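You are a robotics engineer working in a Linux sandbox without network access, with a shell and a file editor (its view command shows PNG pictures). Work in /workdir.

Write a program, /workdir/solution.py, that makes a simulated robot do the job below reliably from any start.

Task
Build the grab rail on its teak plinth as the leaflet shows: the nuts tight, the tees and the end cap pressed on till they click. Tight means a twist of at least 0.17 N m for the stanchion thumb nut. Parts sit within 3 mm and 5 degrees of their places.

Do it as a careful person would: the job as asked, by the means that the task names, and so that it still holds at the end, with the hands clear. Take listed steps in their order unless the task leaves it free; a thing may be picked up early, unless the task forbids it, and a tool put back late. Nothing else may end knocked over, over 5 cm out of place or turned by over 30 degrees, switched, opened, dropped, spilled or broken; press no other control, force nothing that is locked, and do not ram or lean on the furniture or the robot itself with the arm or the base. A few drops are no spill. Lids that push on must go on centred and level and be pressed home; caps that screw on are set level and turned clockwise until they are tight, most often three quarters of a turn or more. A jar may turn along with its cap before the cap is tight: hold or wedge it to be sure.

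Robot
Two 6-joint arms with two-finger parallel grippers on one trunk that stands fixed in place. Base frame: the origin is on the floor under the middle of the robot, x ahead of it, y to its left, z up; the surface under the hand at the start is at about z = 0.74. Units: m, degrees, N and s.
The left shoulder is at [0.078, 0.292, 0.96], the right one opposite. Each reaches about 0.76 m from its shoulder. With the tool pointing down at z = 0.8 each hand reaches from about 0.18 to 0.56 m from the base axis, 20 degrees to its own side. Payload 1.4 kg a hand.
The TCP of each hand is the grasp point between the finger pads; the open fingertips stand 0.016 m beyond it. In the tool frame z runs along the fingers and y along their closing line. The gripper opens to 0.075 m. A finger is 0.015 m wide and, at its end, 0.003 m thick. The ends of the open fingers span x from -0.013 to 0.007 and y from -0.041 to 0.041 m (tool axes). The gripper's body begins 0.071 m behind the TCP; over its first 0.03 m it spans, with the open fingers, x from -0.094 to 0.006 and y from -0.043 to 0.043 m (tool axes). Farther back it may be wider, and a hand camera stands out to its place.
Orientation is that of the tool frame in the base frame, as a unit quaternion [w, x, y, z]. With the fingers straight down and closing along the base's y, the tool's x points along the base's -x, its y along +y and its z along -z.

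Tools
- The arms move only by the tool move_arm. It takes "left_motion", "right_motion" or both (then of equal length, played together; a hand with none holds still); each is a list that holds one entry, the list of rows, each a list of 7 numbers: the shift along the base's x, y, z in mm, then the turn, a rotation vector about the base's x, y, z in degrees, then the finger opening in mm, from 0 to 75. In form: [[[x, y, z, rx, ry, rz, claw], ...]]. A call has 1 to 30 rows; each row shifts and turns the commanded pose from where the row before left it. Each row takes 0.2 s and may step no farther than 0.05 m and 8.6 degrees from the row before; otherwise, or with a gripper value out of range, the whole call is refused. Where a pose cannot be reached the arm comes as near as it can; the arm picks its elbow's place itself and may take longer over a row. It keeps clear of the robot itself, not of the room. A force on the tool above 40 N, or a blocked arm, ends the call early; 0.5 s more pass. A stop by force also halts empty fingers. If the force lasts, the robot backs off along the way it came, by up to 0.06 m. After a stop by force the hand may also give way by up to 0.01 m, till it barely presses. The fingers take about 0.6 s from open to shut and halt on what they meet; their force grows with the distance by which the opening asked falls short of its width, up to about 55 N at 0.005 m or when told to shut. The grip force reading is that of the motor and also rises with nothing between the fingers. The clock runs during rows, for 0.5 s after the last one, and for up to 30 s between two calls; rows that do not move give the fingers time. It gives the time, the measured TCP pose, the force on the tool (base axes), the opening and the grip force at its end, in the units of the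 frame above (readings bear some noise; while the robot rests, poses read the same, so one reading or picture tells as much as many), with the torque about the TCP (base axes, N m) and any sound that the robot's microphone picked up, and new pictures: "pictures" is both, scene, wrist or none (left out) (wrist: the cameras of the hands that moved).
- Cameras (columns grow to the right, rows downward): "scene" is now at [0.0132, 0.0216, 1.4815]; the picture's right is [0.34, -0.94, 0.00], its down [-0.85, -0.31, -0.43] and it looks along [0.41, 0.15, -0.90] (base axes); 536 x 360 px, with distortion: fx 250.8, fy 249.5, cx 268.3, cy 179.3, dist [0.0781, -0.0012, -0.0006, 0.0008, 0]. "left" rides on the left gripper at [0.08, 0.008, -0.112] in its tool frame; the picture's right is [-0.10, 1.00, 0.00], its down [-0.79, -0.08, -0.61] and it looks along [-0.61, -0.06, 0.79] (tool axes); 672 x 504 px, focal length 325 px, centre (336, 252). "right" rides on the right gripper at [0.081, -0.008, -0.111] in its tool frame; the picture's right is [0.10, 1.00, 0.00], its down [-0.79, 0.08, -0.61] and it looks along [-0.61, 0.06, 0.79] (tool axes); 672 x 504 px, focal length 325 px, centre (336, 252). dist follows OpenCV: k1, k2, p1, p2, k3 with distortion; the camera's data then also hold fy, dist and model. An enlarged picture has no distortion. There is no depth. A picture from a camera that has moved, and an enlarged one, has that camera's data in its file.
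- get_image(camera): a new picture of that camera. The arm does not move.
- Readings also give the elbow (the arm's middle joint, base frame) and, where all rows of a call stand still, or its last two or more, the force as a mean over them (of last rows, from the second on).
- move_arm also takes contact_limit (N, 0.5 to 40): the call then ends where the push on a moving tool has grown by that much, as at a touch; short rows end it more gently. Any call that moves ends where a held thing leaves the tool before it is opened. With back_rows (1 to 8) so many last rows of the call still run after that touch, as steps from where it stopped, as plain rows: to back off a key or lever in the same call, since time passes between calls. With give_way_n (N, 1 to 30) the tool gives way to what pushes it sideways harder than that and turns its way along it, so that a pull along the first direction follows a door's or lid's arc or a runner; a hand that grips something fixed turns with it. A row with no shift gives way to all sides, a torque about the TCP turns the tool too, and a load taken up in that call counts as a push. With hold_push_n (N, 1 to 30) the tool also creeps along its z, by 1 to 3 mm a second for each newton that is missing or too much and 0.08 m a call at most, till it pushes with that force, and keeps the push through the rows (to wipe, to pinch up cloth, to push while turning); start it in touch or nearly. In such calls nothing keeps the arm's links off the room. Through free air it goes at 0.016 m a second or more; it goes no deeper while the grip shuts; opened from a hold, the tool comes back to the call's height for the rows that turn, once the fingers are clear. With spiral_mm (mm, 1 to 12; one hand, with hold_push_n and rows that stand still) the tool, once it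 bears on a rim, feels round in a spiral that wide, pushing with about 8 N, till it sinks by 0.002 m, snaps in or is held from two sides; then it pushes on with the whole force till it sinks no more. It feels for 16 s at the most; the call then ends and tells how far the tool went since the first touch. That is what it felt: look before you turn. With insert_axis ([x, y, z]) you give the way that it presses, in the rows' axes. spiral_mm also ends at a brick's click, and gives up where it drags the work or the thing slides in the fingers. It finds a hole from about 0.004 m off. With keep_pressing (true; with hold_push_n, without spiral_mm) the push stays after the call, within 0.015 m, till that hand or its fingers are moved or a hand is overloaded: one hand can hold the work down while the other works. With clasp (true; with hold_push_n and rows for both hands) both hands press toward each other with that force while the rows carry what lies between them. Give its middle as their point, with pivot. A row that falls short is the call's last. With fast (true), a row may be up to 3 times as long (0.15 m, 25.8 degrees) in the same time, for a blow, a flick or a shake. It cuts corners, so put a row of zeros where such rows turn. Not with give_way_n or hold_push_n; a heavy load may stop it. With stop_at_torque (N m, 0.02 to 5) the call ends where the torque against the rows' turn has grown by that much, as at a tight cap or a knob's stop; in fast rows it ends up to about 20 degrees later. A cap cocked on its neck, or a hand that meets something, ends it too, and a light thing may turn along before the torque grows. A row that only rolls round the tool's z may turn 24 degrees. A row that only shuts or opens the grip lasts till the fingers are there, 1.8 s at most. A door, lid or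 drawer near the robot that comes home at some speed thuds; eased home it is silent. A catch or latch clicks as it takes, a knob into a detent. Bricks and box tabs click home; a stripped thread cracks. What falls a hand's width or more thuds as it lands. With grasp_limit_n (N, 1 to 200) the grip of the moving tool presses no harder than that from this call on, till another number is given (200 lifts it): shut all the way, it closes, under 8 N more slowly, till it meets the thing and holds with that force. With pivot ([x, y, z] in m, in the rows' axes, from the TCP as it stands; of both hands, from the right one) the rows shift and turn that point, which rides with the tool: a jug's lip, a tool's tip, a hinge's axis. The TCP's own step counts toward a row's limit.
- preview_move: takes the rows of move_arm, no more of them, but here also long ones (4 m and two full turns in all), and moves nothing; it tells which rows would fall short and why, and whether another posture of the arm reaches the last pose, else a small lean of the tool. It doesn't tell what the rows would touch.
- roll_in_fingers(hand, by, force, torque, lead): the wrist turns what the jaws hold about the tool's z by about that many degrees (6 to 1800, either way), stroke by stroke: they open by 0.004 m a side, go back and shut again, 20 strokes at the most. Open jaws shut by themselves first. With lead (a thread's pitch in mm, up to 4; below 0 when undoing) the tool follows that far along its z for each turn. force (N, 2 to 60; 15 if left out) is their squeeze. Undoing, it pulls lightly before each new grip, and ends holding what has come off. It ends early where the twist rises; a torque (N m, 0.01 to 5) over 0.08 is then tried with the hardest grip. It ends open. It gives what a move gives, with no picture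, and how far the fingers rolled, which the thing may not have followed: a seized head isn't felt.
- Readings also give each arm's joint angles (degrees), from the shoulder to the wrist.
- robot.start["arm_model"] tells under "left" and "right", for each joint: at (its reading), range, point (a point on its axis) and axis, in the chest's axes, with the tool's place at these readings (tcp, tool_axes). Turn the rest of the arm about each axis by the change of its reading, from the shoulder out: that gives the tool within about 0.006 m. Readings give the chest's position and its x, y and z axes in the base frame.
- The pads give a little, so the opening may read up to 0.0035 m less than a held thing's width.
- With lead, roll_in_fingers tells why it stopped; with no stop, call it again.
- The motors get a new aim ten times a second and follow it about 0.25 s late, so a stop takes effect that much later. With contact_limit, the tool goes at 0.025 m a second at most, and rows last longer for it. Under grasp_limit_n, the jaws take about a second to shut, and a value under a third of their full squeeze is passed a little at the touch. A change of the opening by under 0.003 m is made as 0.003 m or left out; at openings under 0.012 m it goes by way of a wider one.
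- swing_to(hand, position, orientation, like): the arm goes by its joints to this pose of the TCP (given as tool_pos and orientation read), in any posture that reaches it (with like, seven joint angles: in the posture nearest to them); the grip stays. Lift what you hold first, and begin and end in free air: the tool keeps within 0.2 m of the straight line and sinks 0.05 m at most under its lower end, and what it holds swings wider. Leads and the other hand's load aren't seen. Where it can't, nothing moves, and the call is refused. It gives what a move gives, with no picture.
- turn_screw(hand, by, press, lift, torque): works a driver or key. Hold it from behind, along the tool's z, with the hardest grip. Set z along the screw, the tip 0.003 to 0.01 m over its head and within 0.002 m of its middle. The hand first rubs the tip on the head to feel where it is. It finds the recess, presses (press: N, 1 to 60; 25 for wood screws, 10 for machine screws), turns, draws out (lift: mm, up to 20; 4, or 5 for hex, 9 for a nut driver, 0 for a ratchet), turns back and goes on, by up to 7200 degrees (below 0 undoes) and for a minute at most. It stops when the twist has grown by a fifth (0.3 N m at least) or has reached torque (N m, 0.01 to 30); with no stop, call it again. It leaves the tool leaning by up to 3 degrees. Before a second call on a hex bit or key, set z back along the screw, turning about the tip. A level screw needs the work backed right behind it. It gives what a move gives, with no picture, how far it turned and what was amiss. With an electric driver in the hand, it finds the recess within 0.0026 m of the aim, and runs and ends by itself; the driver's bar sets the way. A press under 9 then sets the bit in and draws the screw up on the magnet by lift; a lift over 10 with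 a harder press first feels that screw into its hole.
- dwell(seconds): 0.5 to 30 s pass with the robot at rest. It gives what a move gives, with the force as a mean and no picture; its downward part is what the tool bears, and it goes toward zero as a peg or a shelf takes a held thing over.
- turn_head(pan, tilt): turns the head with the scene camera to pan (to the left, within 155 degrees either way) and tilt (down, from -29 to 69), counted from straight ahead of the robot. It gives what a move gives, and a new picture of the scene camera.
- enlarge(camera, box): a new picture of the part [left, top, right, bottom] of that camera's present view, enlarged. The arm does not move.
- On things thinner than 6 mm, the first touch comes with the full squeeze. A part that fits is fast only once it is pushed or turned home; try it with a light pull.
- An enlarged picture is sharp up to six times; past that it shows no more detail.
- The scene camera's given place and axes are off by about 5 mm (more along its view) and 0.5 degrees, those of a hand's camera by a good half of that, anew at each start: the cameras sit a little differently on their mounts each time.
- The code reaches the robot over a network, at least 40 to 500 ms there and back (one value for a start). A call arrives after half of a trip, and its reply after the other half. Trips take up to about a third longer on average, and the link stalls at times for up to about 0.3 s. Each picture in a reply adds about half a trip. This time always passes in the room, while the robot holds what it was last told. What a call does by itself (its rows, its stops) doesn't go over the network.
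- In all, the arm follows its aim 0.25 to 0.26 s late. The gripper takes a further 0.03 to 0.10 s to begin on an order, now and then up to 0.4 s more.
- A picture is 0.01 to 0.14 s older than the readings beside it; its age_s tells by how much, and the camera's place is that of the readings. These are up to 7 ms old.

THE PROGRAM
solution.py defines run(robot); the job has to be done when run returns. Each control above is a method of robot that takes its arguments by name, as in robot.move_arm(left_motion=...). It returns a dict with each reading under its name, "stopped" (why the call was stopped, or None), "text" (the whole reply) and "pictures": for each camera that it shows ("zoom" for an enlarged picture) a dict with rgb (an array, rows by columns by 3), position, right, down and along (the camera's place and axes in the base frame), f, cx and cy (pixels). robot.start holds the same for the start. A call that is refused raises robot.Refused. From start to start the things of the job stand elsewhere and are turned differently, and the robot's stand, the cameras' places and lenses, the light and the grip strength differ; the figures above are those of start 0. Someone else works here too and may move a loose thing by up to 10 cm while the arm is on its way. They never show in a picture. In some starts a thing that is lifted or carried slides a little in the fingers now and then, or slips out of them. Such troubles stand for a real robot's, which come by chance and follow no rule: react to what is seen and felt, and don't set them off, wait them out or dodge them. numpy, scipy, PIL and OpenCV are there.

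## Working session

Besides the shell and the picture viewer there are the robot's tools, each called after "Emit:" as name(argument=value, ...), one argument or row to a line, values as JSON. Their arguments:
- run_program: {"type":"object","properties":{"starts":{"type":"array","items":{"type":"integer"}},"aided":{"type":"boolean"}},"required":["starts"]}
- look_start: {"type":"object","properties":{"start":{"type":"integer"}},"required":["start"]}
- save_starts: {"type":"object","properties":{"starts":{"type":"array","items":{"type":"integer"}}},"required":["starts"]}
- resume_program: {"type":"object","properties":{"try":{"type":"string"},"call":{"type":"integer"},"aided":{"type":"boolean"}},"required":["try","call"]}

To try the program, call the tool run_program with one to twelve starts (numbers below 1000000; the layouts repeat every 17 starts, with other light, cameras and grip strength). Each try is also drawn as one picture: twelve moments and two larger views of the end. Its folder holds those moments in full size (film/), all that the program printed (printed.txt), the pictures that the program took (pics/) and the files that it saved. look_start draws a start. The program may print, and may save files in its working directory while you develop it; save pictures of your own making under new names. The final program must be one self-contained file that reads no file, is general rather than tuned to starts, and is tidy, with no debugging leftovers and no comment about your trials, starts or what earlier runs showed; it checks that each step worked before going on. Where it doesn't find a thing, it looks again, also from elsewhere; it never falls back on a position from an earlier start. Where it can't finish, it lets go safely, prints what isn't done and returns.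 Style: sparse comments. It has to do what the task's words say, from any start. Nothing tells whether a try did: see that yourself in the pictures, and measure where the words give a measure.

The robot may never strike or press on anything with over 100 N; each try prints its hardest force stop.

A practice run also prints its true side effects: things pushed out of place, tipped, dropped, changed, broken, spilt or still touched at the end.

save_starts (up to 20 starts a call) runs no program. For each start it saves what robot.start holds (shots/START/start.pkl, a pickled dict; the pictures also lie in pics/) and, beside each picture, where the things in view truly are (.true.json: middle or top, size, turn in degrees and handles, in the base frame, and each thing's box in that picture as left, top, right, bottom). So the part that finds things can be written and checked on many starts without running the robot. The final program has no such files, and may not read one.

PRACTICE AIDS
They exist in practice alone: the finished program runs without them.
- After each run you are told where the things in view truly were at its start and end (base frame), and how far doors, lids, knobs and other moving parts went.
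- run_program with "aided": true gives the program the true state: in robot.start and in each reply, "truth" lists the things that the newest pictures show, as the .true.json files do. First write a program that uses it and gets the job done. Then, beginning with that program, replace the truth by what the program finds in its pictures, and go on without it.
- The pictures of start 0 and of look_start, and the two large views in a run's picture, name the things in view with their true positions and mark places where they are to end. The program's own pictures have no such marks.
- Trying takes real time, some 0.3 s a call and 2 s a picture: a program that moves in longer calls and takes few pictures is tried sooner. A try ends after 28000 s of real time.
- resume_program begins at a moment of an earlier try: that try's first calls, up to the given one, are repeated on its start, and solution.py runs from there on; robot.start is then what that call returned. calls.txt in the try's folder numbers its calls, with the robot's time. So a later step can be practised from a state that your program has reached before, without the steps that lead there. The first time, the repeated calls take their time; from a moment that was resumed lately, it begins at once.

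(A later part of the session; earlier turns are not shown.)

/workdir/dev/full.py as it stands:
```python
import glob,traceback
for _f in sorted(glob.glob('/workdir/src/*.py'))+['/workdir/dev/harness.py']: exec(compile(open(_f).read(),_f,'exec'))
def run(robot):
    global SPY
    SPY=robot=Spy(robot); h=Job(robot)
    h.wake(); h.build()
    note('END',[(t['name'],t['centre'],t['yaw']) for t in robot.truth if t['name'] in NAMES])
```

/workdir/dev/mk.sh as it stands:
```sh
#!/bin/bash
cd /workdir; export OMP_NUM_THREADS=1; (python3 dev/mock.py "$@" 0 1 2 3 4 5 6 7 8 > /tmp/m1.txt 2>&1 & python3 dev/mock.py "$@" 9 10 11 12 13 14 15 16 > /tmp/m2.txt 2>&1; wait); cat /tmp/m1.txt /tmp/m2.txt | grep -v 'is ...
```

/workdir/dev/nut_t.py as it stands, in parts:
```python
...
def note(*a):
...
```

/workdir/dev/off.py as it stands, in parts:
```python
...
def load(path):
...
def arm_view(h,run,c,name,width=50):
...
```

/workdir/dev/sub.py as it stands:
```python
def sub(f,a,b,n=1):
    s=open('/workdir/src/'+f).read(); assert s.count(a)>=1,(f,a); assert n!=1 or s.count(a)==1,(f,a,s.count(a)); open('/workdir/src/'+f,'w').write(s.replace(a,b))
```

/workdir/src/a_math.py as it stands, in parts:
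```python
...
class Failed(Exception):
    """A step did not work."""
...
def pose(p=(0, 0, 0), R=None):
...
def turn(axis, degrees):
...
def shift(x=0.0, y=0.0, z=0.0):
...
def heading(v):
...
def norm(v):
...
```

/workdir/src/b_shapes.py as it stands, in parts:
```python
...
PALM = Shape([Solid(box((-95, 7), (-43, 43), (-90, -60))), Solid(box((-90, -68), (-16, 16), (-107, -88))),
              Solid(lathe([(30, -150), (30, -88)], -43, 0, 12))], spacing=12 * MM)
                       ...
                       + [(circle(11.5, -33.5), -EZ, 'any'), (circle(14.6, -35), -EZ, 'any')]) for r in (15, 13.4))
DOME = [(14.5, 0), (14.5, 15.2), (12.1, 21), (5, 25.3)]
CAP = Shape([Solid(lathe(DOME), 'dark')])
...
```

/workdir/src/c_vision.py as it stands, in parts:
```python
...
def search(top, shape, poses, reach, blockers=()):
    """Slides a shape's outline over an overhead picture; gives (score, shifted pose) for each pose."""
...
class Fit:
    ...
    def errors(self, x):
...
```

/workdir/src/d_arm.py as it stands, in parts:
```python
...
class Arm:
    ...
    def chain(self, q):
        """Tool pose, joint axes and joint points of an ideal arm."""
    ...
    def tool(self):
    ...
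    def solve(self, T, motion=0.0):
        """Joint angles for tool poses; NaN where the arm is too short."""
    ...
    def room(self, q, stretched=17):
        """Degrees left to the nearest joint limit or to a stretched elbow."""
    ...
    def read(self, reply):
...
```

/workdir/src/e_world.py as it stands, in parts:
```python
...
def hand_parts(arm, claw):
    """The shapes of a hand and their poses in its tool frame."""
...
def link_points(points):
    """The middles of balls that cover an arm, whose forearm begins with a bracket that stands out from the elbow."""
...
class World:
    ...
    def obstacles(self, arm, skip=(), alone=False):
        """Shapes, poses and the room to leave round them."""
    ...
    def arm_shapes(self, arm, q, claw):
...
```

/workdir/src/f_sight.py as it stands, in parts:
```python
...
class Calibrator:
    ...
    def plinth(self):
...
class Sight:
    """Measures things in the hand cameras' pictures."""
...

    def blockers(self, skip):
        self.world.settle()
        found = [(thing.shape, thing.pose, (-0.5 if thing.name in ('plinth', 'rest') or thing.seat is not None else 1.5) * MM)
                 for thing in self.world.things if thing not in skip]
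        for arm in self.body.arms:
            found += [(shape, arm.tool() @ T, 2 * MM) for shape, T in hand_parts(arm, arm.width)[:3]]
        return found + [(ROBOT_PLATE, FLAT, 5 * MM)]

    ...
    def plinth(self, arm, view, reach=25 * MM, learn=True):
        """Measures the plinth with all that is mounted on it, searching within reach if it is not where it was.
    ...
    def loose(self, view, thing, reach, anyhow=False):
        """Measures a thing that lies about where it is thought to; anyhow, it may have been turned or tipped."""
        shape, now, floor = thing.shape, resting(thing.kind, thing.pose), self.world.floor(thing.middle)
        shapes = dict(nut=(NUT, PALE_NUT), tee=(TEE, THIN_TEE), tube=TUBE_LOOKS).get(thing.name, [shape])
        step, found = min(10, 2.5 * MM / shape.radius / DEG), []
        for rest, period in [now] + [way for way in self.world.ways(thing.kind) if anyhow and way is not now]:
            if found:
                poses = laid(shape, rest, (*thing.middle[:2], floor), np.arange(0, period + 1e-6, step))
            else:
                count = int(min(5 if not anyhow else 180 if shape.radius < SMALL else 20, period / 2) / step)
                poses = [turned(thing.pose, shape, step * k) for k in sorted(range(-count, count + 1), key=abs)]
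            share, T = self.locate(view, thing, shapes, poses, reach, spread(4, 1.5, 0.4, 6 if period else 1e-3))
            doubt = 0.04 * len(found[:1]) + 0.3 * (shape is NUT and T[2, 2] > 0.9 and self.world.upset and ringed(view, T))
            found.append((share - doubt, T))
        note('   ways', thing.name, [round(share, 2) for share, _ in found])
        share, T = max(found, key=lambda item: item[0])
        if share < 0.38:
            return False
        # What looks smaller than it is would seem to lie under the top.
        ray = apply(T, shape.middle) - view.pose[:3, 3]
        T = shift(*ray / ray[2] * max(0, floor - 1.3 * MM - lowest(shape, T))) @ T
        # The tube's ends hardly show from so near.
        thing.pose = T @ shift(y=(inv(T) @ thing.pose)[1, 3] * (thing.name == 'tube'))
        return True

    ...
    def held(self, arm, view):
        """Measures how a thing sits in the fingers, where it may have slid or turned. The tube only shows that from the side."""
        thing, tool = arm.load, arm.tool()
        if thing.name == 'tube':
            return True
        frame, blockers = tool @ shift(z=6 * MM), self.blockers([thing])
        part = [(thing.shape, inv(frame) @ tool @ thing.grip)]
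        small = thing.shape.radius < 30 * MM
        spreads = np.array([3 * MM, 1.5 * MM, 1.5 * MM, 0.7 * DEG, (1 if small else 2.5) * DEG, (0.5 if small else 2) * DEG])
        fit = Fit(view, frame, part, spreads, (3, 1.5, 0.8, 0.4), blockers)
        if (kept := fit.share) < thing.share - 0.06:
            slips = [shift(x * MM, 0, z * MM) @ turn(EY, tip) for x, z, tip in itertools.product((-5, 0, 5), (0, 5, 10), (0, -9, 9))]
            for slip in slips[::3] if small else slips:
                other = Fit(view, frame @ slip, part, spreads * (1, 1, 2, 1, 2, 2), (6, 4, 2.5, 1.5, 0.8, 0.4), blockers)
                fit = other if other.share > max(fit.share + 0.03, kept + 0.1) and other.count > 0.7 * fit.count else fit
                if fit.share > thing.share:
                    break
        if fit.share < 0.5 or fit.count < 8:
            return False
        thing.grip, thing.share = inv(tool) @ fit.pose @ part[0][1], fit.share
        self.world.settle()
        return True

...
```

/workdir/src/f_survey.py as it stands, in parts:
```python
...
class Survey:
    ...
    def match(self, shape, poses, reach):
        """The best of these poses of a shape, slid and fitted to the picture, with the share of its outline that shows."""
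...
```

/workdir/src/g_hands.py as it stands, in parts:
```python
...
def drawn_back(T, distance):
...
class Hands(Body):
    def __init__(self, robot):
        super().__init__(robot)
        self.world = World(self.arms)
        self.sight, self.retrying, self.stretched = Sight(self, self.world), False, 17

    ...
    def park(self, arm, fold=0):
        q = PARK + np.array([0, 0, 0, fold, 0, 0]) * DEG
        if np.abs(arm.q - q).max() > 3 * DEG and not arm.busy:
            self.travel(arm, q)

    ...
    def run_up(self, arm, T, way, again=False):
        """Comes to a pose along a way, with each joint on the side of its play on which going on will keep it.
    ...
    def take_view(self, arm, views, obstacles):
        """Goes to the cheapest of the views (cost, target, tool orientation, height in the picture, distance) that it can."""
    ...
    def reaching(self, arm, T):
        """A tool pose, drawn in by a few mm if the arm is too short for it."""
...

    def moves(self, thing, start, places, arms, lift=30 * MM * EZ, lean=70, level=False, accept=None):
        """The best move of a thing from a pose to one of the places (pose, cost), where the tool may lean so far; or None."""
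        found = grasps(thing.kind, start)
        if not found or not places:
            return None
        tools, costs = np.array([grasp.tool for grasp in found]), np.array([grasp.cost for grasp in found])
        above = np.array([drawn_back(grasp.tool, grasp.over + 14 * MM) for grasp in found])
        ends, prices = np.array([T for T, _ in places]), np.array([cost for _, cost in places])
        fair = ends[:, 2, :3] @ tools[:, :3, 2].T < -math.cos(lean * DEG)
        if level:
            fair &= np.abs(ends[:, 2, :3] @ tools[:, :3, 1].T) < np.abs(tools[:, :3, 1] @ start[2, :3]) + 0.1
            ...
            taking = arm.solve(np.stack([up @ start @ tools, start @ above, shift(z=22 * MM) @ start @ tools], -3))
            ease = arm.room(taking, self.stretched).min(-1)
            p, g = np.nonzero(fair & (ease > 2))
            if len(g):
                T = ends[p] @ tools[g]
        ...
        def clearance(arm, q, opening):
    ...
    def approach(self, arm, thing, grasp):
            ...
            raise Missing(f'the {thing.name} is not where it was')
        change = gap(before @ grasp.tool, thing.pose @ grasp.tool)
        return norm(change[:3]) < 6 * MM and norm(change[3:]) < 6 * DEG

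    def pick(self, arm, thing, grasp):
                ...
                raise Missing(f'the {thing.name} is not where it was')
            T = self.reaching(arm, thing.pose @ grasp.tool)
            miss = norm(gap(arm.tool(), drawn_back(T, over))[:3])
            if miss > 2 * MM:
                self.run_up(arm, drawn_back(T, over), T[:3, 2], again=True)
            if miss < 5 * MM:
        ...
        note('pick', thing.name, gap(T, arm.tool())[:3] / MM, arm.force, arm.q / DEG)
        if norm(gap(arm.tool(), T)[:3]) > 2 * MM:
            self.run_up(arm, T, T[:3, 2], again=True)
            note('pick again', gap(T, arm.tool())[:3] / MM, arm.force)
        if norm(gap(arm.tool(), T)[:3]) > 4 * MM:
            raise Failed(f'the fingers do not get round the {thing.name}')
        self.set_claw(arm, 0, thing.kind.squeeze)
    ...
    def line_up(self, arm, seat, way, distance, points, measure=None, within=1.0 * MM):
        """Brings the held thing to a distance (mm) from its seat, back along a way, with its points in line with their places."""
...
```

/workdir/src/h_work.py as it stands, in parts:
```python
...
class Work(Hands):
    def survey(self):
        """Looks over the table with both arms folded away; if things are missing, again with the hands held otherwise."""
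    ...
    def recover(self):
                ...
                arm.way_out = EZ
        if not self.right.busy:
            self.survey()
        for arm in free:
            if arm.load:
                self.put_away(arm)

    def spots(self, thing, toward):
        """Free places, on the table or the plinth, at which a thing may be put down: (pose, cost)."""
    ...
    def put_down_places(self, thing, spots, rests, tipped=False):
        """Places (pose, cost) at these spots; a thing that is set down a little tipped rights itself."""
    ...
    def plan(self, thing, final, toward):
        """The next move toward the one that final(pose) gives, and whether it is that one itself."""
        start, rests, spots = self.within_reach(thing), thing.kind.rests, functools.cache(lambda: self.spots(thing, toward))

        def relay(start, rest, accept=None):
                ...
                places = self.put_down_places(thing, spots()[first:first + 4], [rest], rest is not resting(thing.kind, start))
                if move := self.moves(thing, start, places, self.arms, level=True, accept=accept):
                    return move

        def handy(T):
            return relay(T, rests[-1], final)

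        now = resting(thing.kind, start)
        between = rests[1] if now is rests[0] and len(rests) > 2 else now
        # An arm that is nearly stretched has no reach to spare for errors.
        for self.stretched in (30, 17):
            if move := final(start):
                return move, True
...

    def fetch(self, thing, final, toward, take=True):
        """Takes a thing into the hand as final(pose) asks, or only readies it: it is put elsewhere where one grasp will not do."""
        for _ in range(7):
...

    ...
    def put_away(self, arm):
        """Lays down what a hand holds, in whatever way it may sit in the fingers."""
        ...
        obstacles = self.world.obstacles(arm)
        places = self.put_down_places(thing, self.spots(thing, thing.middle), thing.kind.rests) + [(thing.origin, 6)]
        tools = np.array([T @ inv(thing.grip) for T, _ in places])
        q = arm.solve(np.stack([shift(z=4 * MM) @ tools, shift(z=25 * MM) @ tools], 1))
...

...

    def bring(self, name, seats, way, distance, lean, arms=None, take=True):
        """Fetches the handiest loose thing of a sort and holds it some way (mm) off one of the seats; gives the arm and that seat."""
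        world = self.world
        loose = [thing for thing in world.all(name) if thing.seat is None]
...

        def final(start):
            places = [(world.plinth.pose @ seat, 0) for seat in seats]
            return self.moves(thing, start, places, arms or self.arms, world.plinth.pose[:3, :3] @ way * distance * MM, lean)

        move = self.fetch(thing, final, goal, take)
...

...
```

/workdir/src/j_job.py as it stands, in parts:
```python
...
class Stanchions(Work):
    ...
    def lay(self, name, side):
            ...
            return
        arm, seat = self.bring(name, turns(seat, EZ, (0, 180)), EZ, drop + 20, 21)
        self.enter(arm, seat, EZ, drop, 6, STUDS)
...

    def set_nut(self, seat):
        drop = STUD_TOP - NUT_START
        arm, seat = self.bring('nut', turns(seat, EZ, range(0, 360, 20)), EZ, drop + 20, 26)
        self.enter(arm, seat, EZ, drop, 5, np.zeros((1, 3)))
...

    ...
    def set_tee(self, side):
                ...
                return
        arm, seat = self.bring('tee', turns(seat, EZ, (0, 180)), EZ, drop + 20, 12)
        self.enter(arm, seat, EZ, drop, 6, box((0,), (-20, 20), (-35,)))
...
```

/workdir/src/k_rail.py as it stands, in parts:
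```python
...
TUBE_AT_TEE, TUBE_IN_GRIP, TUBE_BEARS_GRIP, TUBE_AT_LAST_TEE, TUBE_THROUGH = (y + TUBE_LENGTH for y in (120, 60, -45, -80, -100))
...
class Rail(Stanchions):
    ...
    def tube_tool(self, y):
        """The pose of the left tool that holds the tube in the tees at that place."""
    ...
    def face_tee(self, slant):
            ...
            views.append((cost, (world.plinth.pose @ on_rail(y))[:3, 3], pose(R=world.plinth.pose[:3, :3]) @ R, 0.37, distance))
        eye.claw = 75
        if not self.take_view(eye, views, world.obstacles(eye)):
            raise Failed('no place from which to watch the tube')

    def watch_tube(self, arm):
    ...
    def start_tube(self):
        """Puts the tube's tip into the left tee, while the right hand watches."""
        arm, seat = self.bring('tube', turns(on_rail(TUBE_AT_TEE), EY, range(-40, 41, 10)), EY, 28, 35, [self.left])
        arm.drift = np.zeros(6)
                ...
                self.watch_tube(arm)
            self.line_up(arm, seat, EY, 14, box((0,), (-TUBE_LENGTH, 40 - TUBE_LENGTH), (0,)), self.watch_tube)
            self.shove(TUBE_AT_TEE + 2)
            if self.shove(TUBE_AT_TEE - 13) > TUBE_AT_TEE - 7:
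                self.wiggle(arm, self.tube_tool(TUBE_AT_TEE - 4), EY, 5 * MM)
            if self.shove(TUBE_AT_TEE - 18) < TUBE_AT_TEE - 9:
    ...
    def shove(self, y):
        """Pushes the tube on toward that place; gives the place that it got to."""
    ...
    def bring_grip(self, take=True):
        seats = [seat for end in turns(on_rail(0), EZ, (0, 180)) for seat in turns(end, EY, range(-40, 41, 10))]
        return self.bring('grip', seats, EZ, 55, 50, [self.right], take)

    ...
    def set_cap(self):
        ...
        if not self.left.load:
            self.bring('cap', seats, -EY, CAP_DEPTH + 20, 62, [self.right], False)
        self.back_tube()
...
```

```bash
cd /workdir && cat > dev/armarm.py <<'EOF'
exec(open('/workdir/dev/off.py').read())
np.set_printoptions(precision=1,suppress=True,linewidth=200)
import re
for run in ['063_start%d'%k for k in range(200,208)]:
    try: h=load(run+'/ck_12.pkl')
    except Exception as e: print(run,'no ck'); continue
    notes=open(f'/workdir/runs/{run}/notes.txt').read()
    m=re.search(r'\[(\d+) \d+s\] line_up[^\n]*\n\[\d+ \d+s\] shove 382',notes)
    if not m: print(run,'none'); continue
    c=int(m[1]); a,v=arm_view(h,run,c-1,'right',75); R=h.right; L=h.left
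    lags=[l.split() for l in open(f'/workdir/runs/{run}/lag.txt') if l.startswith('l tube')]
    L.q=np.radians(np.array(lags[0][3:9],float)); L.motion=np.zeros(6)
    T=L.tool(); out=[]
    for d in (0,20,42):
        q=L.solve(shift(*(-d*MM*h.world.plinth.pose[:3,1]))@T)
        obst=h.world.arm_shapes(R,R.q,75)
        out.append(h.world.clearance(L,q,22,obst,most=.2)[0]/MM)
    pl=L.chain(q)[2]; pr=R.chain(R.q)[2]
    print(run,'blocked' if 'meet the other' in notes else '',np.array(out),'Lq',L.q/DEG,'Rq',R.q/DEG, 'tcp',(L.tool()[:3,3]/MM),R.tool()[:3,3]/MM)
    A=link_points(pl);B=link_points(pr); D=np.linalg.norm(A[:,None]-B[None],axis=-1); print('   links',np.unravel_index(D.argmin(),D.shape),D.min()/MM, A[-1]/MM,B[-1]/MM)
EOF
python3 dev/armarm.py
```

```text
063_start200 blocked [  8.2 -10.5 -30.7] Lq [ -2.6   7.5 125.9  55.8  92.1 -96.4] Rq [ 69.6  48.2  49.8  62.1 111.8  50.5] tcp [291.8 361.  861.1] [268.8 175.8 920.8]
   links (np.int64(7), np.int64(9)) 94.8586710255978 [313.8 270.2 989. ] [ 247.7  167.9 1061.1]
063_start201  [ 13.5   2.3 -20.1] Lq [-12.8  21.6 108.9  59.8  95.  -99.4] Rq [ 69.4  65.   22.3  62.4 118.7  40.6] tcp [351.4 425.4 861.4] [324.9 220.6 913.8]
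   links (np.int64(6), np.int64(9)) 122.3023836092225 [375.6 332.4 984.6] [ 271.4  212.5 1052.3]
063_start202  [12.7  3.2  0.8] Lq [ -13.8   26.8   98.4   62.5   87.1 -100. ] Rq [ 63.6  59.8  30.4  61.1 113.7  28.9] tcp [378.2 424.3 862.9] [341.4 209.1 931.9]
   links (np.int64(6), np.int64(9)) 146.38113685326243 [412.4 341.2 995.2] [ 314.3  181.4 1058.9]
063_start203  [ -8.2  -8.6 -18.4] Lq [ 17.7   4.8 129.5  45.2  87.4 -72.2] Rq [ 73.3  28.2  81.   54.6 126.2  63.1] tcp [305.2 256.5 853.2] [252.1  98.8 939.7]
   links (np.int64(7), np.int64(9)) 106.644558136739 [309.7 177.3 985.8] [ 201.9  100.7 1070.5]
063_start204  [  4.9  -0.9 -20.2] Lq [ -10.    23.4  106.4   61.9   98.1 -101.4] Rq [ 70.6  57.2  32.8  66.5 119.2  48. ] tcp [367.  418.8 863.1] [297.1 208.5 937.3]
   links (np.int64(5), np.int64(9)) 128.22103542176836 [381.5 320.7 985.2] [ 252.   192.8 1067.1]
063_start205 blocked [ 29.8   8.1 -15.7] Lq [  4.5  -1.2 133.3  35.9  87.5 -84.9] Rq [ 65.5  36.9  72.8  49.2 121.3  56.3] tcp [333.  315.9 864. ] [310.6 118.9 917.5]
   links (np.int64(8), np.int64(9)) 98.98729612380644 [318.5 234.9 997.2] [ 270.   117.  1048.2]
063_start206 none
063_start207 blocked [-17.4 -23.7 -29.5] Lq [ -0.7  18.8 112.6  55.4  99.2 -98.5] Rq [ 72.1  54.3  37.4  64.8 122.2  55.1] tcp [352.6 374.9 861.3] [275.5 205.  937. ]
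   links (np.int64(5), np.int64(9)) 104.18523660455622 [370.5 266.6 984.8] [ 238.2  191.4 1071.1]
```

```bash
cd /workdir && python3 - <<'EOF'
exec(open('/workdir/dev/sub.py').read())
# 3: watching hand keeps away
sub('k_rail.py','''        eye.claw = 75
        if not self.take_view(eye, views, world.obstacles(eye)):
            raise Failed('no place from which to watch the tube')
''','''        eye.claw, obstacles = 75, world.obstacles(eye)
        ahead = world.arm_shapes(self.left, self.left.solve(self.tube_tool(TUBE_AT_TEE + 10)), self.left.width)
        if not (self.take_view(eye, views, obstacles + ahead) or self.take_view(eye, views, obstacles)):
            raise Failed('no place from which to watch the tube')
''')
sub('k_rail.py','''self.watch_tube)
            self.shove(TUBE_AT_TEE + 2)
''','''self.watch_tube)
            self.park(self.right)
            self.shove(TUBE_AT_TEE + 2)
''')
# 1: choosy first pass
sub('k_rail.py','''self.bring('grip', seats, EZ, 55, 50, [self.right], take)''','''self.bring('grip', seats, EZ, 55, (33, 50), [self.right], take)''')
sub('k_rail.py','''EY, 28, 35, [self.left])''','''EY, 28, (35, 42), [self.left])''')
sub('k_rail.py','''CAP_DEPTH + 20, 62, [self.right]''','''CAP_DEPTH + 20, (62, 62), [self.right]''',2)
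sub('j_job.py','''EZ, drop + 20, 21)''','''EZ, drop + 20, (21, 31))''')
sub('j_job.py','''EZ, drop + 20, 26)''','''EZ, drop + 20, (26, 31))''')
sub('j_job.py','''EZ, drop + 20, 12)''','''EZ, drop + 20, (12, 17))''')
sub('h_work.py','''    def bring(self, name, seats, way, distance, lean, arms=None, take=True):
        """Fetches the handiest loose thing of a sort and holds it some way (mm) off one of the seats; gives the arm and that seat."""
''','''    def bring(self, name, seats, way, distance, leans, arms=None, take=True):
        """Fetches the handiest loose thing of a sort and holds it some way (mm) off one of the seats; gives the arm and that seat.

        leans: how far the tool may lean there, by choice and at need."""
''')
sub('h_work.py','''world.plinth.pose[:3, :3] @ way * distance * MM, lean)''','''world.plinth.pose[:3, :3] @ way * distance * MM, leans[self.at_need])''')
sub('h_work.py','''        # An arm that is nearly stretched has no reach to spare for errors.
        for self.stretched in (30, 17):
''','''        for self.at_need in (False, True):
''')
sub('g_hands.py','''self.sight, self.retrying, self.stretched = Sight(self, self.world), False, 17''','''self.sight, self.retrying, self.at_need = Sight(self, self.world), False, True''')
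sub('g_hands.py','''            ease = arm.room(taking, self.stretched).min(-1)
''','''            # An arm that is nearly stretched has no reach to spare for errors.
            ease = arm.room(taking, 17 if self.at_need else 30).min(-1)
''')
# 2: long loads
sub('g_hands.py','''        if np.abs(arm.q - q).max() > 3 * DEG and not arm.busy:
''','''        if np.abs(arm.q - q).max() > 3 * DEG and not arm.busy and not (arm.load and arm.load.name == 'tube'):
''')
sub('h_work.py','''        if not self.right.busy:
            self.survey()
        for arm in free:
            if arm.load:
                self.put_away(arm)
''','''        # The tube is too long to be folded away with an arm.
        if not self.right.busy and not any(arm.load and arm.load.name == 'tube' for arm in free):
            self.survey()
        for arm in free:
            if arm.load:
                self.put_away(arm)
''')
sub('h_work.py','''        places = self.put_down_places(thing, self.spots(thing, thing.middle), thing.kind.rests) + [(thing.origin, 6)]
''','''        places = self.put_down_places(thing, self.spots(thing, thing.middle), thing.kind.rests, True) + [(thing.origin, 6)]
        if thing.name in ('tube', 'grip'):
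            x, _, z = inv(thing.grip)[:3, 2]
            places += [(T @ turn(EY, -heading((-z, -x))), cost) for T, cost in places]
''')
# 4: pick
sub('g_hands.py','''        if norm(gap(arm.tool(), T)[:3]) > 2 * MM:
            self.run_up(arm, T, T[:3, 2], again=True)
            note('pick again', gap(T, arm.tool())[:3] / MM, arm.force)
        if norm(gap(arm.tool(), T)[:3]) > 4 * MM:
''','''        for limit in (2, 3):
            if norm(gap(arm.tool(), T)[:3]) > limit * MM:
                self.run_up(arm, T, T[:3, 2], again=True)
                note('pick again', gap(T, arm.tool())[:3] / MM, arm.force)
        if norm(gap(arm.tool(), T)[:3]) > 4 * MM:
''')
# 5: held
sub('f_sight.py','''    def blockers(self, skip):
''','''    def blockers(self, skip, closely=False):
        """What may hide a thing; closely, fingers hide no more than they surely do."""
''')
sub('f_sight.py','''            found += [(shape, arm.tool() @ T, 2 * MM) for shape, T in hand_parts(arm, arm.width)[:3]]
''','''            found += [(shape, arm.tool() @ T, (0.5 if closely and shape is not PALM else 2) * MM)
                      for shape, T in hand_parts(arm, arm.width + 4 * closely)[:3]]
''')
sub('f_sight.py','''tool @ shift(z=6 * MM), self.blockers([thing])''','''tool @ shift(z=6 * MM), self.blockers([thing], thing.name in ('tee', 'cap'))''')
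sub('f_sight.py','''other.count > 0.7 * fit.count else fit''','''other.count > 0.9 * fit.count else fit''')
sub('f_sight.py','''        if fit.share < 0.5 or fit.count < 8:
            return False
        thing.grip''','''        if fit.share < 0.45 or fit.count < 8:
            return False
        thing.grip''')
sub('b_shapes.py','''(12.1, 21), (5, 25.3)]''','''(12.1, 21), (2, 25.3)]''')
EOF
grep -n "stretched" src/* dev/*.py | cut -c1-200; grep -h "pick " runs/063_start20*/notes.txt | head -0; grep -hE "^\[[0-9]+ [0-9]+s\] +ways" runs/063_start20[0-7]/all.txt | awk '{print $4}' | sort | uniq -c
```

```text
src/d_arm.py:114:    def room(self, q, stretched=17):
src/d_arm.py:115:        """Degrees left to the nearest joint limit or to a stretched elbow."""
src/d_arm.py:116:        low = np.r_[self.limits[0, :2], stretched * DEG, self.limits[0, 3:]]
src/g_hands.py:166:            # An arm that is nearly stretched has no reach to spare for errors.
dev/harness.py:146:    h=_restore9(path,robot); h.__dict__.setdefault('stretched',17); h.world.__dict__.setdefault('upset',False)
dev/off.py:33:    h=U(open('/workdir/runs/'+path,'rb')).load()[1]; h.__dict__.setdefault('stretched',17); h.world.__dict__.setdefault('upset',False)
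     23 cap
     27 grip
    103 nut
     41 pad
     39 stanchion
    106 tee
     20 tube
```

```bash
cd /workdir && python3 - <<'EOF'
import re,glob
# share of the loose fit: approach look vs. close look
import collections
D=collections.defaultdict(list)
for f in sorted(glob.glob('runs/06[0-3]_*/all.txt')):
    seq=[]
    for l in open(f):
        m=re.match(r'\[(\d+) \d+s\] +ways (\w+) \[(.*)\]',l)
        if m: seq.append((int(m[1]),m[2],[float(x) for x in re.findall(r'-?\d+\.\d+',m[3])]))
    for a,b in zip(seq,seq[1:]):
        if a[1]==b[1] and b[0]-a[0]<=2: D[a[1]].append((round(max(b[2])-max(a[2]),2),max(a[2]),max(b[2]),f[5:17],b[0]))
for k,v in D.items(): print(k,len(v),sorted(v)[:6])
EOF
```

```text
pad 24 [(-0.54, 0.97, 0.43, '063_start201', 44), (-0.03, 0.97, 0.94, '063_start205', 44), (-0.03, 0.97, 0.94, '063_start206', 76), (-0.02, 0.97, 0.95, '063_start203', 45), (-0.01, 0.9, 0.89, '063_start201', 104), (-0.01, 0.96, 0.95, '063_start207', 66)]
stanchion 22 [(-0.08, 0.88, 0.8, '063_start202', 116), (-0.07, 0.86, 0.79, '063_start203', 88), (-0.04, 0.88, 0.84, '063_start207', 110), (-0.04, 0.94, 0.9, '063_start204', 84), (-0.03, 0.91, 0.88, '063_start207', 108), (-0.03, 0.96, 0.93, '063_start202', 92)]
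nut 63 [(-0.83, 0.83, 0.0, '063_start205', 295), (-0.08, 0.93, 0.85, '063_start203', 134), (-0.07, 0.87, 0.8, '063_start202', 387), (-0.07, 0.91, 0.84, '063_start203', 306), (-0.07, 0.92, 0.85, '063_start202', 220), (-0.06, 0.87, 0.81, '063_start204', 358)]
tee 59 [(-0.21, 0.76, 0.55, '063_start203', 503), (-0.18, 0.76, 0.58, '063_start206', 685), (-0.12, 0.66, 0.54, '063_start203', 516), (-0.12, 0.69, 0.57, '063_start202', 496), (-0.11, 0.53, 0.42, '063_start201', 532), (-0.11, 0.7, 0.59, '063_start207', 505)]
tube 11 [(0.01, 0.87, 0.88, '063_start202', 696), (0.02, 0.84, 0.86, '063_start200', 721), (0.02, 0.85, 0.87, '063_start202', 604), (0.03, 0.72, 0.75, '063_start203', 544), (0.03, 0.85, 0.88, '063_start201', 661), (0.03, 0.86, 0.89, '063_start200', 723)]
grip 11 [(-0.09, 0.86, 0.77, '063_start201', 688), (-0.08, 0.85, 0.77, '063_start205', 734), (-0.04, 0.53, 0.49, '063_start204', 613), (-0.01, 0.49, 0.48, '063_start204', 615), (0.0, 0.85, 0.85, '063_start200', 775), (0.01, 0.91, 0.92, '063_start207', 592)]
cap 12 [(-0.09, 0.97, 0.88, '063_start203', 683), (-0.02, 0.97, 0.95, '063_start205', 814), (-0.01, 0.97, 0.96, '063_start204', 767), (0.01, 0.96, 0.97, '063_start200', 851), (0.01, 0.96, 0.97, '063_start201', 761), (0.01, 0.96, 0.97, '063_start204', 769)]
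```

```bash
cd /workdir && python3 - <<'EOF'
exec(open('/workdir/dev/sub.py').read())
sub('h_work.py','''toward the one that final(pose) gives''','''toward the one that final(pose, choosy) gives''')
sub('h_work.py','''self.moves(thing, start, places, self.arms, level=True, accept=accept)''','''self.moves(thing, start, places, self.arms, choosy, level=True, accept=accept)''')
sub('h_work.py','''            return relay(T, rests[-1], final)
''','''            return relay(T, rests[-1], lambda T: final(T, choosy))
''')
sub('h_work.py','''        for self.at_need in (False, True):
            if move := final(start):
''','''        for choosy in (True, False):
            if move := final(start, choosy):
''')
sub('h_work.py','''as final(pose) asks''','''as final asks''')
sub('h_work.py','''        def final(start):
            places = [(world.plinth.pose @ seat, 0) for seat in seats]
            return self.moves(thing, start, places, arms or self.arms, world.plinth.pose[:3, :3] @ way * distance * MM, leans[self.at_need])
''','''        def final(start, choosy):
            places = [(world.plinth.pose @ seat, 0) for seat in seats]
            return self.moves(thing, start, places, arms or self.arms, choosy, world.plinth.pose[:3, :3] @ way * distance * MM, leans[not choosy])
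''')
sub('g_hands.py','''self.sight, self.retrying, self.at_need = Sight(self, self.world), False, True''','''self.sight, self.retrying = Sight(self, self.world), False''')
sub('g_hands.py','''17 if self.at_need else 30''','''30 if choosy else 17''')
sub('g_hands.py','''places, arms, lift=30 * MM * EZ''','''places, arms, choosy=False, lift=30 * MM * EZ''')
sub('f_sight.py','''        if share < 0.38:
            return False
''','''        if share < max(0.38, 0 if anyhow else thing.share - 0.35):
            return False
''')
sub('f_sight.py','''        thing.pose = T @ shift(y=(inv(T) @ thing.pose)[1, 3] * (thing.name == 'tube'))
''','''        thing.pose, thing.share = T @ shift(y=(inv(T) @ thing.pose)[1, 3] * (thing.name == 'tube')), share
''')
sub('g_hands.py','''        change = gap(before @ grasp.tool, thing.pose @ grasp.tool)
        return norm(change[:3]) < 6 * MM and norm(change[3:]) < 6 * DEG
''','''        T = self.reaching(arm, thing.pose @ grasp.tool)
        change, q = gap(before @ grasp.tool, thing.pose @ grasp.tool), arm.solve(np.array([T, drawn_back(T, grasp.over + 8 * MM)]))
        return norm(change[:3]) < 6 * MM and norm(change[3:]) < 6 * DEG and arm.room(q).min() > 1
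''')
EOF
grep -h -B6 "cannot reach" runs/063_start204/all.txt | cut -c1-220 | tail -12; sed -n 1,80p dev/mock.py
```

```text
[432 861s]    fit tee share 0.24 n 49 [ 0.1 -0.7  0.4] [0.  0.  1.1]
[432 861s]    fit tee share 0.15 n 30 [-0.2 -1.  -0.3] [ 0. -0. -2.]
[432 861s]    fit share 0.24 n 42 [ 0.4 -0.5 -0.3] [ 0.  -0.   0.2]
[432 861s]    fit share 0.24 n 42 [ 0.3  0.5 -0.1] [ 0.   0.  -3.7]
[432 861s]    fit share 0.13 n 25 [ 1.3 -0.9  0.1] [ 0.  0. -2.]
[432 861s]    ways tee [0.67, 0.2]
[432 861s] TROUBLE set_tee Failed the left arm cannot reach @ set_tee>bring>fetch>pick>run_up 
# offline planning test of the whole job: python3 dev/mock.py [-v] [-r seed] layouts...
exec(open('/workdir/dev/off.py').read())
import traceback
VERB='-v' in sys.argv
DEAD_BAND=DEAD_BAND*1e-3; KINDS['tube'].weight=0
LOG=[]
def note(*a):
    if a[0] in('retake','window'): LOG.append(a[0]+' '+' '.join(str(np.round(x,1)) if isinstance(x,np.ndarray) else str(x) for x in a[1:]))
def note_trouble(h,step,e):
    tb=traceback.extract_tb(e.__traceback__)
    print('   TROUBLE',step.__name__,type(e).__name__,e,'@','>'.join(f.name for f in tb[1:]),tb[-1].lineno,flush=True); globals()['TB']=e.__traceback__
def checkpoint(h,k): pass
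def nut_truth(n): pass
class Eyes(Sight):
    def plinth(s,arm,view,reach=0,learn=True): s.world.settle(); s.calibrator.views[arm]=s.calibrator.views.get(arm,0)+1; return True
    def loose(s,*a,**k): return True
    def fingers(s,*a): pass
    def seated(s,view,thing,*a): return thing.seat
    def held(s,*a): s.world.settle(); return True
    def watched(s,*a): s.world.settle(); return True
    def in_tees(s,*a): return True
    def grip_offset(s,v): s.n=getattr(s,'n',0)+1; return -2.5 if s.n==1 else 0
class Mock(Job):
    rows_n=0; low=(99,)
    def play(s,aims,**o):
        for arm,rows in aims.items():
            if arm.room(rows[:,:6]).min()<-1: print('   LIMIT',arm.name,traceback.extract_stack()[-3].name,traceback.extract_stack()[-2].name)
            arm.q=rows[-1,:6].copy(); arm.aim=arm.q.copy(); arm.in_step=True
            if rows.shape[1]>6: arm.claw=rows[-1,6]
            if arm.claw>0: arm.width=arm.claw
        s.rows_n+=max(map(len,aims.values()))+3
    def regain_step(s,arm): arm.in_step=True
    def look(s,*a): return type('V',(),dict(pose=FLAT))()
    def set_claw(s,arm,opening,squeeze=200):
        arm.claw=opening; f=sys._getframe(1).f_locals
        arm.width=opening or (f['best'].width if 'best' in f else f['grasp'].width if 'grasp' in f else 6)
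    def survey(s):
        for a in s.arms: s.park(a)
        s.plinth_from_head=s.world.plinth.middle
    def inspect(s): s.park(s.right)
    def press(s,*a):
        for arm,T in a[0].items(): assert not np.isnan(s.strain(arm,T,a[1][arm])).any()
        return True
    def pick(s,arm,thing,grasp):
        T=thing.pose@grasp.tool
        LOG.append('pick %s %s lean %.0f q %s'%(thing.name,arm.name,math.degrees(math.acos(min(1,-T[2,2]))),np.round(arm.solve(T)/DEG)))
        super().pick(arm,thing,grasp)
    def put_down(s,arm,place):
        LOG.append('RELAY %s %s'%(arm.load.name,np.round(place[:3,3]/MM))); super().put_down(arm,place)
    def screw(s,nut):
        arm,pitch,first,last=s.stroke_window(nut); note('window',arm.name,pitch,first-last)
        s.park(s.other(arm)); arm.claw=36
        s.travel(arm,arm.solve(shift(z=25*MM)@s.nut_tool(nut,first,pitch))); s.run_up(arm,shift(z=14*MM)@s.nut_tool(nut,first,pitch),-EZ)
        nut.seat=shift(*nut.seat[:2,3],PLATE_TOP*MM); s.advance(arm,s.nut_tool(nut,last,pitch)); s.withdraw(arm); s.rows_n+=600*90/(first-last)
    def shove(s,y): return super().shove(max(y,TUBE_HOME))
    def leave_tube(s): LOG.append('RELAY let go at %.0f'%s.tube_place()); super().leave_tube()
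    def start_tube(s): super().start_tube(); LOG.append('RELAY tube y %.0f x %.1f q6 %.0f room %.0f'%(inv(s.left.load.grip)[1,3]/MM,s.left.load.grip[0,1],s.left.q[5]/DEG,s.left.room(s.left.q)))
    def drag(s,goals):
        w=s.world; super().drag(goals)
        push=apply(goals[0],PLINTH.points)[:,0].max()-apply(w.one('rest').pose,REST.points)[:,0].min()
        for n in('rest','tube','grip'): w.one(n).pose[0,3]+=max(0,push)
    def attempt(s,step,*what,tries=6): return super().attempt(step,*what,tries=1)
    def give_up(s): s.failed=True
def mock(k,seed=0):
    h=offline(k); h.__class__=Mock; h.sight.__class__=Eyes; w=h.world; R=np.random.default_rng(seed*100+k)
    things,w.corner,cl=pickle.load(open(f'/workdir/worlds/{k}.pkl','rb')); w.things=[Thing(*t) for t in things]; w.clutter=[Shape([Solid(c)]) for c in cl]
    for a in h.arms:
        a.calibration[:]=0
        if seed: a.calibration[:6]=R.normal(size=6)*1.6*DEG
    return h
if __name__=='__main__':
    args=[a for a in sys.argv[1:] if a!='-v']; seed=first=0
    while args and args[0][0]=='-':
        if args[0]=='-r': seed=int(args[1])
        if args[0]=='-f': first=int(args[1])
        args=args[2:]
    for k in map(int,args or range(17)):
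        h=mock(k,seed); LOG.clear(); t=time.process_time(); w=h.world
        print('LAYOUT',k,np.round(w.plinth.pose[:2,3]/MM),'corner',np.round(w.corner/MM),{n:len(w.all(n)) for n,l in LOOKS.items() if len(w.all(n))!=l[0]} or '',flush=True)
        h.build(first)
```

```bash
cd /workdir && cp dev/full.py solution.py && time dev/mk.sh
```

```text
 0 [345 135]    cpu 19 s, 996 s of rows; tee [367 135 800]; tee [ 387 -112 755]; tee [ 397 -119 777]; tube y -111 x 1.0 q6 -94 room 24; let go at 272; let go at 129; let go at 120 
 1 [354 27]    cpu 20 s, 965 s of rows; nut [570 232 740]; tee [547 322 755]; tee [545 334 777]; tee [ 296 -220 777]; tube y -109 x 1.0 q6 -78 room 40; let go at 304; let go at 161; let go at 120 
 2 [250 110]    cpu 27 s, 1248 s of rows; tee [378 436 755]; tee [372 378 777]; tee [ 472 -145 777]; tube y -110 x 1.0 q6 -89 room 29; let go at 304; let go at 120 
 3 [330 88]    cpu 17 s, 975 s of rows; tee [495 328 775]; tee [ 547 -207 755]; tee [ 547 -198 777]; tube y -110 x 1.0 q6 -93 room 25; let go at 272; let go at 136; let go at 120 
 4 [240 115]    cpu 19 s, 1255 s of rows; tee [386 410 755]; tee [320 414 775]; tee [ 372 -112 777]; tube y -111 x 1.0 q6 -90 room 23; let go at 265; let go at 120 
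 5 [419 148]    cpu 26 s, 957 s of rows; nut [420 389 740]; nut [570 -61 740]; tee [475 447 755]; tee [441 149 800]; tee [ 465 -103 755]; tee [ 472 -111 777]; grip [ 370 -111 756]; tube y -111 x 1.0 q6 -96 room 22; let go at 298; let go at 138; let go at 120 
 6 [289 63]    cpu 22 s, 1262 s of rows; tee [360 353 755]; tee [320 355 777]; tee [ 450 -106 755]; tee [445 -97 775]; tube y -111 x 1.0 q6 -78 room 40; let go at 288; let go at 138; let go at 120 
 7 [429 29]    cpu 13 s, 879 s of rows; nut [ 520 -187 740]; tee [520 338 775]; tee [ 520 -212 775]; tube y -108 x 1.0 q6 -94 room 24; let go at 256; let go at 120 
 8 [318 82]    cpu 20 s, 986 s of rows; tee [420 385 775]; tee [ 268 -164 777]; tube y -111 x 1.0 q6 -84 room 31; let go at 298; let go at 138; let go at 120 
 9 [257 72]    cpu 23 s, 1244 s of rows; tee [343 340 755]; tee [345 382 777]; tee [ 445 -195 775]; tube y -111 x 1.0 q6 -80 room 38; let go at 298; let go at 138; let go at 120 
 10 [391 131]    cpu 22 s, 911 s of rows; tee [545 428 777]; tee [ 422 -126 777]; grip [ 470 -124 756]; tube y -111 x 1.0 q6 -93 room 25; let go at 320; let go at 191; let go at 120 
 11 [217 117]    cpu 24 s, 1273 s of rows; tee [397 434 777]; tube y -110 x 1.0 q6 -90 room 24; let go at 265; let go at 120 
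 12 [382 49]    cpu 18 s, 889 s of rows; nut [420 289 740]; tee [470 314 775]; tee [ 520 -161 775]; tube y -110 x 1.0 q6 -79 room 39; let go at 265; let go at 138; let go at 120 
 13 [237 88]    cpu 19 s, 1279 s of rows; tee [470 375 777]; tee [ 370 -152 775]; tube y -111 x 1.0 q6 -84 room 32; let go at 265; let go at 138; let go at 120 
 14 [355 139]    cpu 13 s, 1018 s of rows; tee [461 408 755]; tee [420 412 775]; tee [ 411 -117 755]; tee [ 420 -113 775]; tube y -111 x 1.0 q6 -93 room 25; let go at 265; let go at 120 
 15 [409 135]    cpu 17 s, 933 s of rows; nut [570 434 740]; tee [593 374 755]; tee [595 436 777]; tee [ 370 -116 775]; tube y -111 x 1.0 q6 -89 room 29; let go at 280; let go at 128; let go at 120 
 16 [322 -28]    cpu 59 s, 979 s of rows; tee [420 280 775]; tee [ 447 -297 777]; tube y -108 x 1.0 q6 -68 room 46; let go at 298; let go at 178; let go at 120
real	3m18.526s
user	6m18.104s
sys	0m2.463s
```

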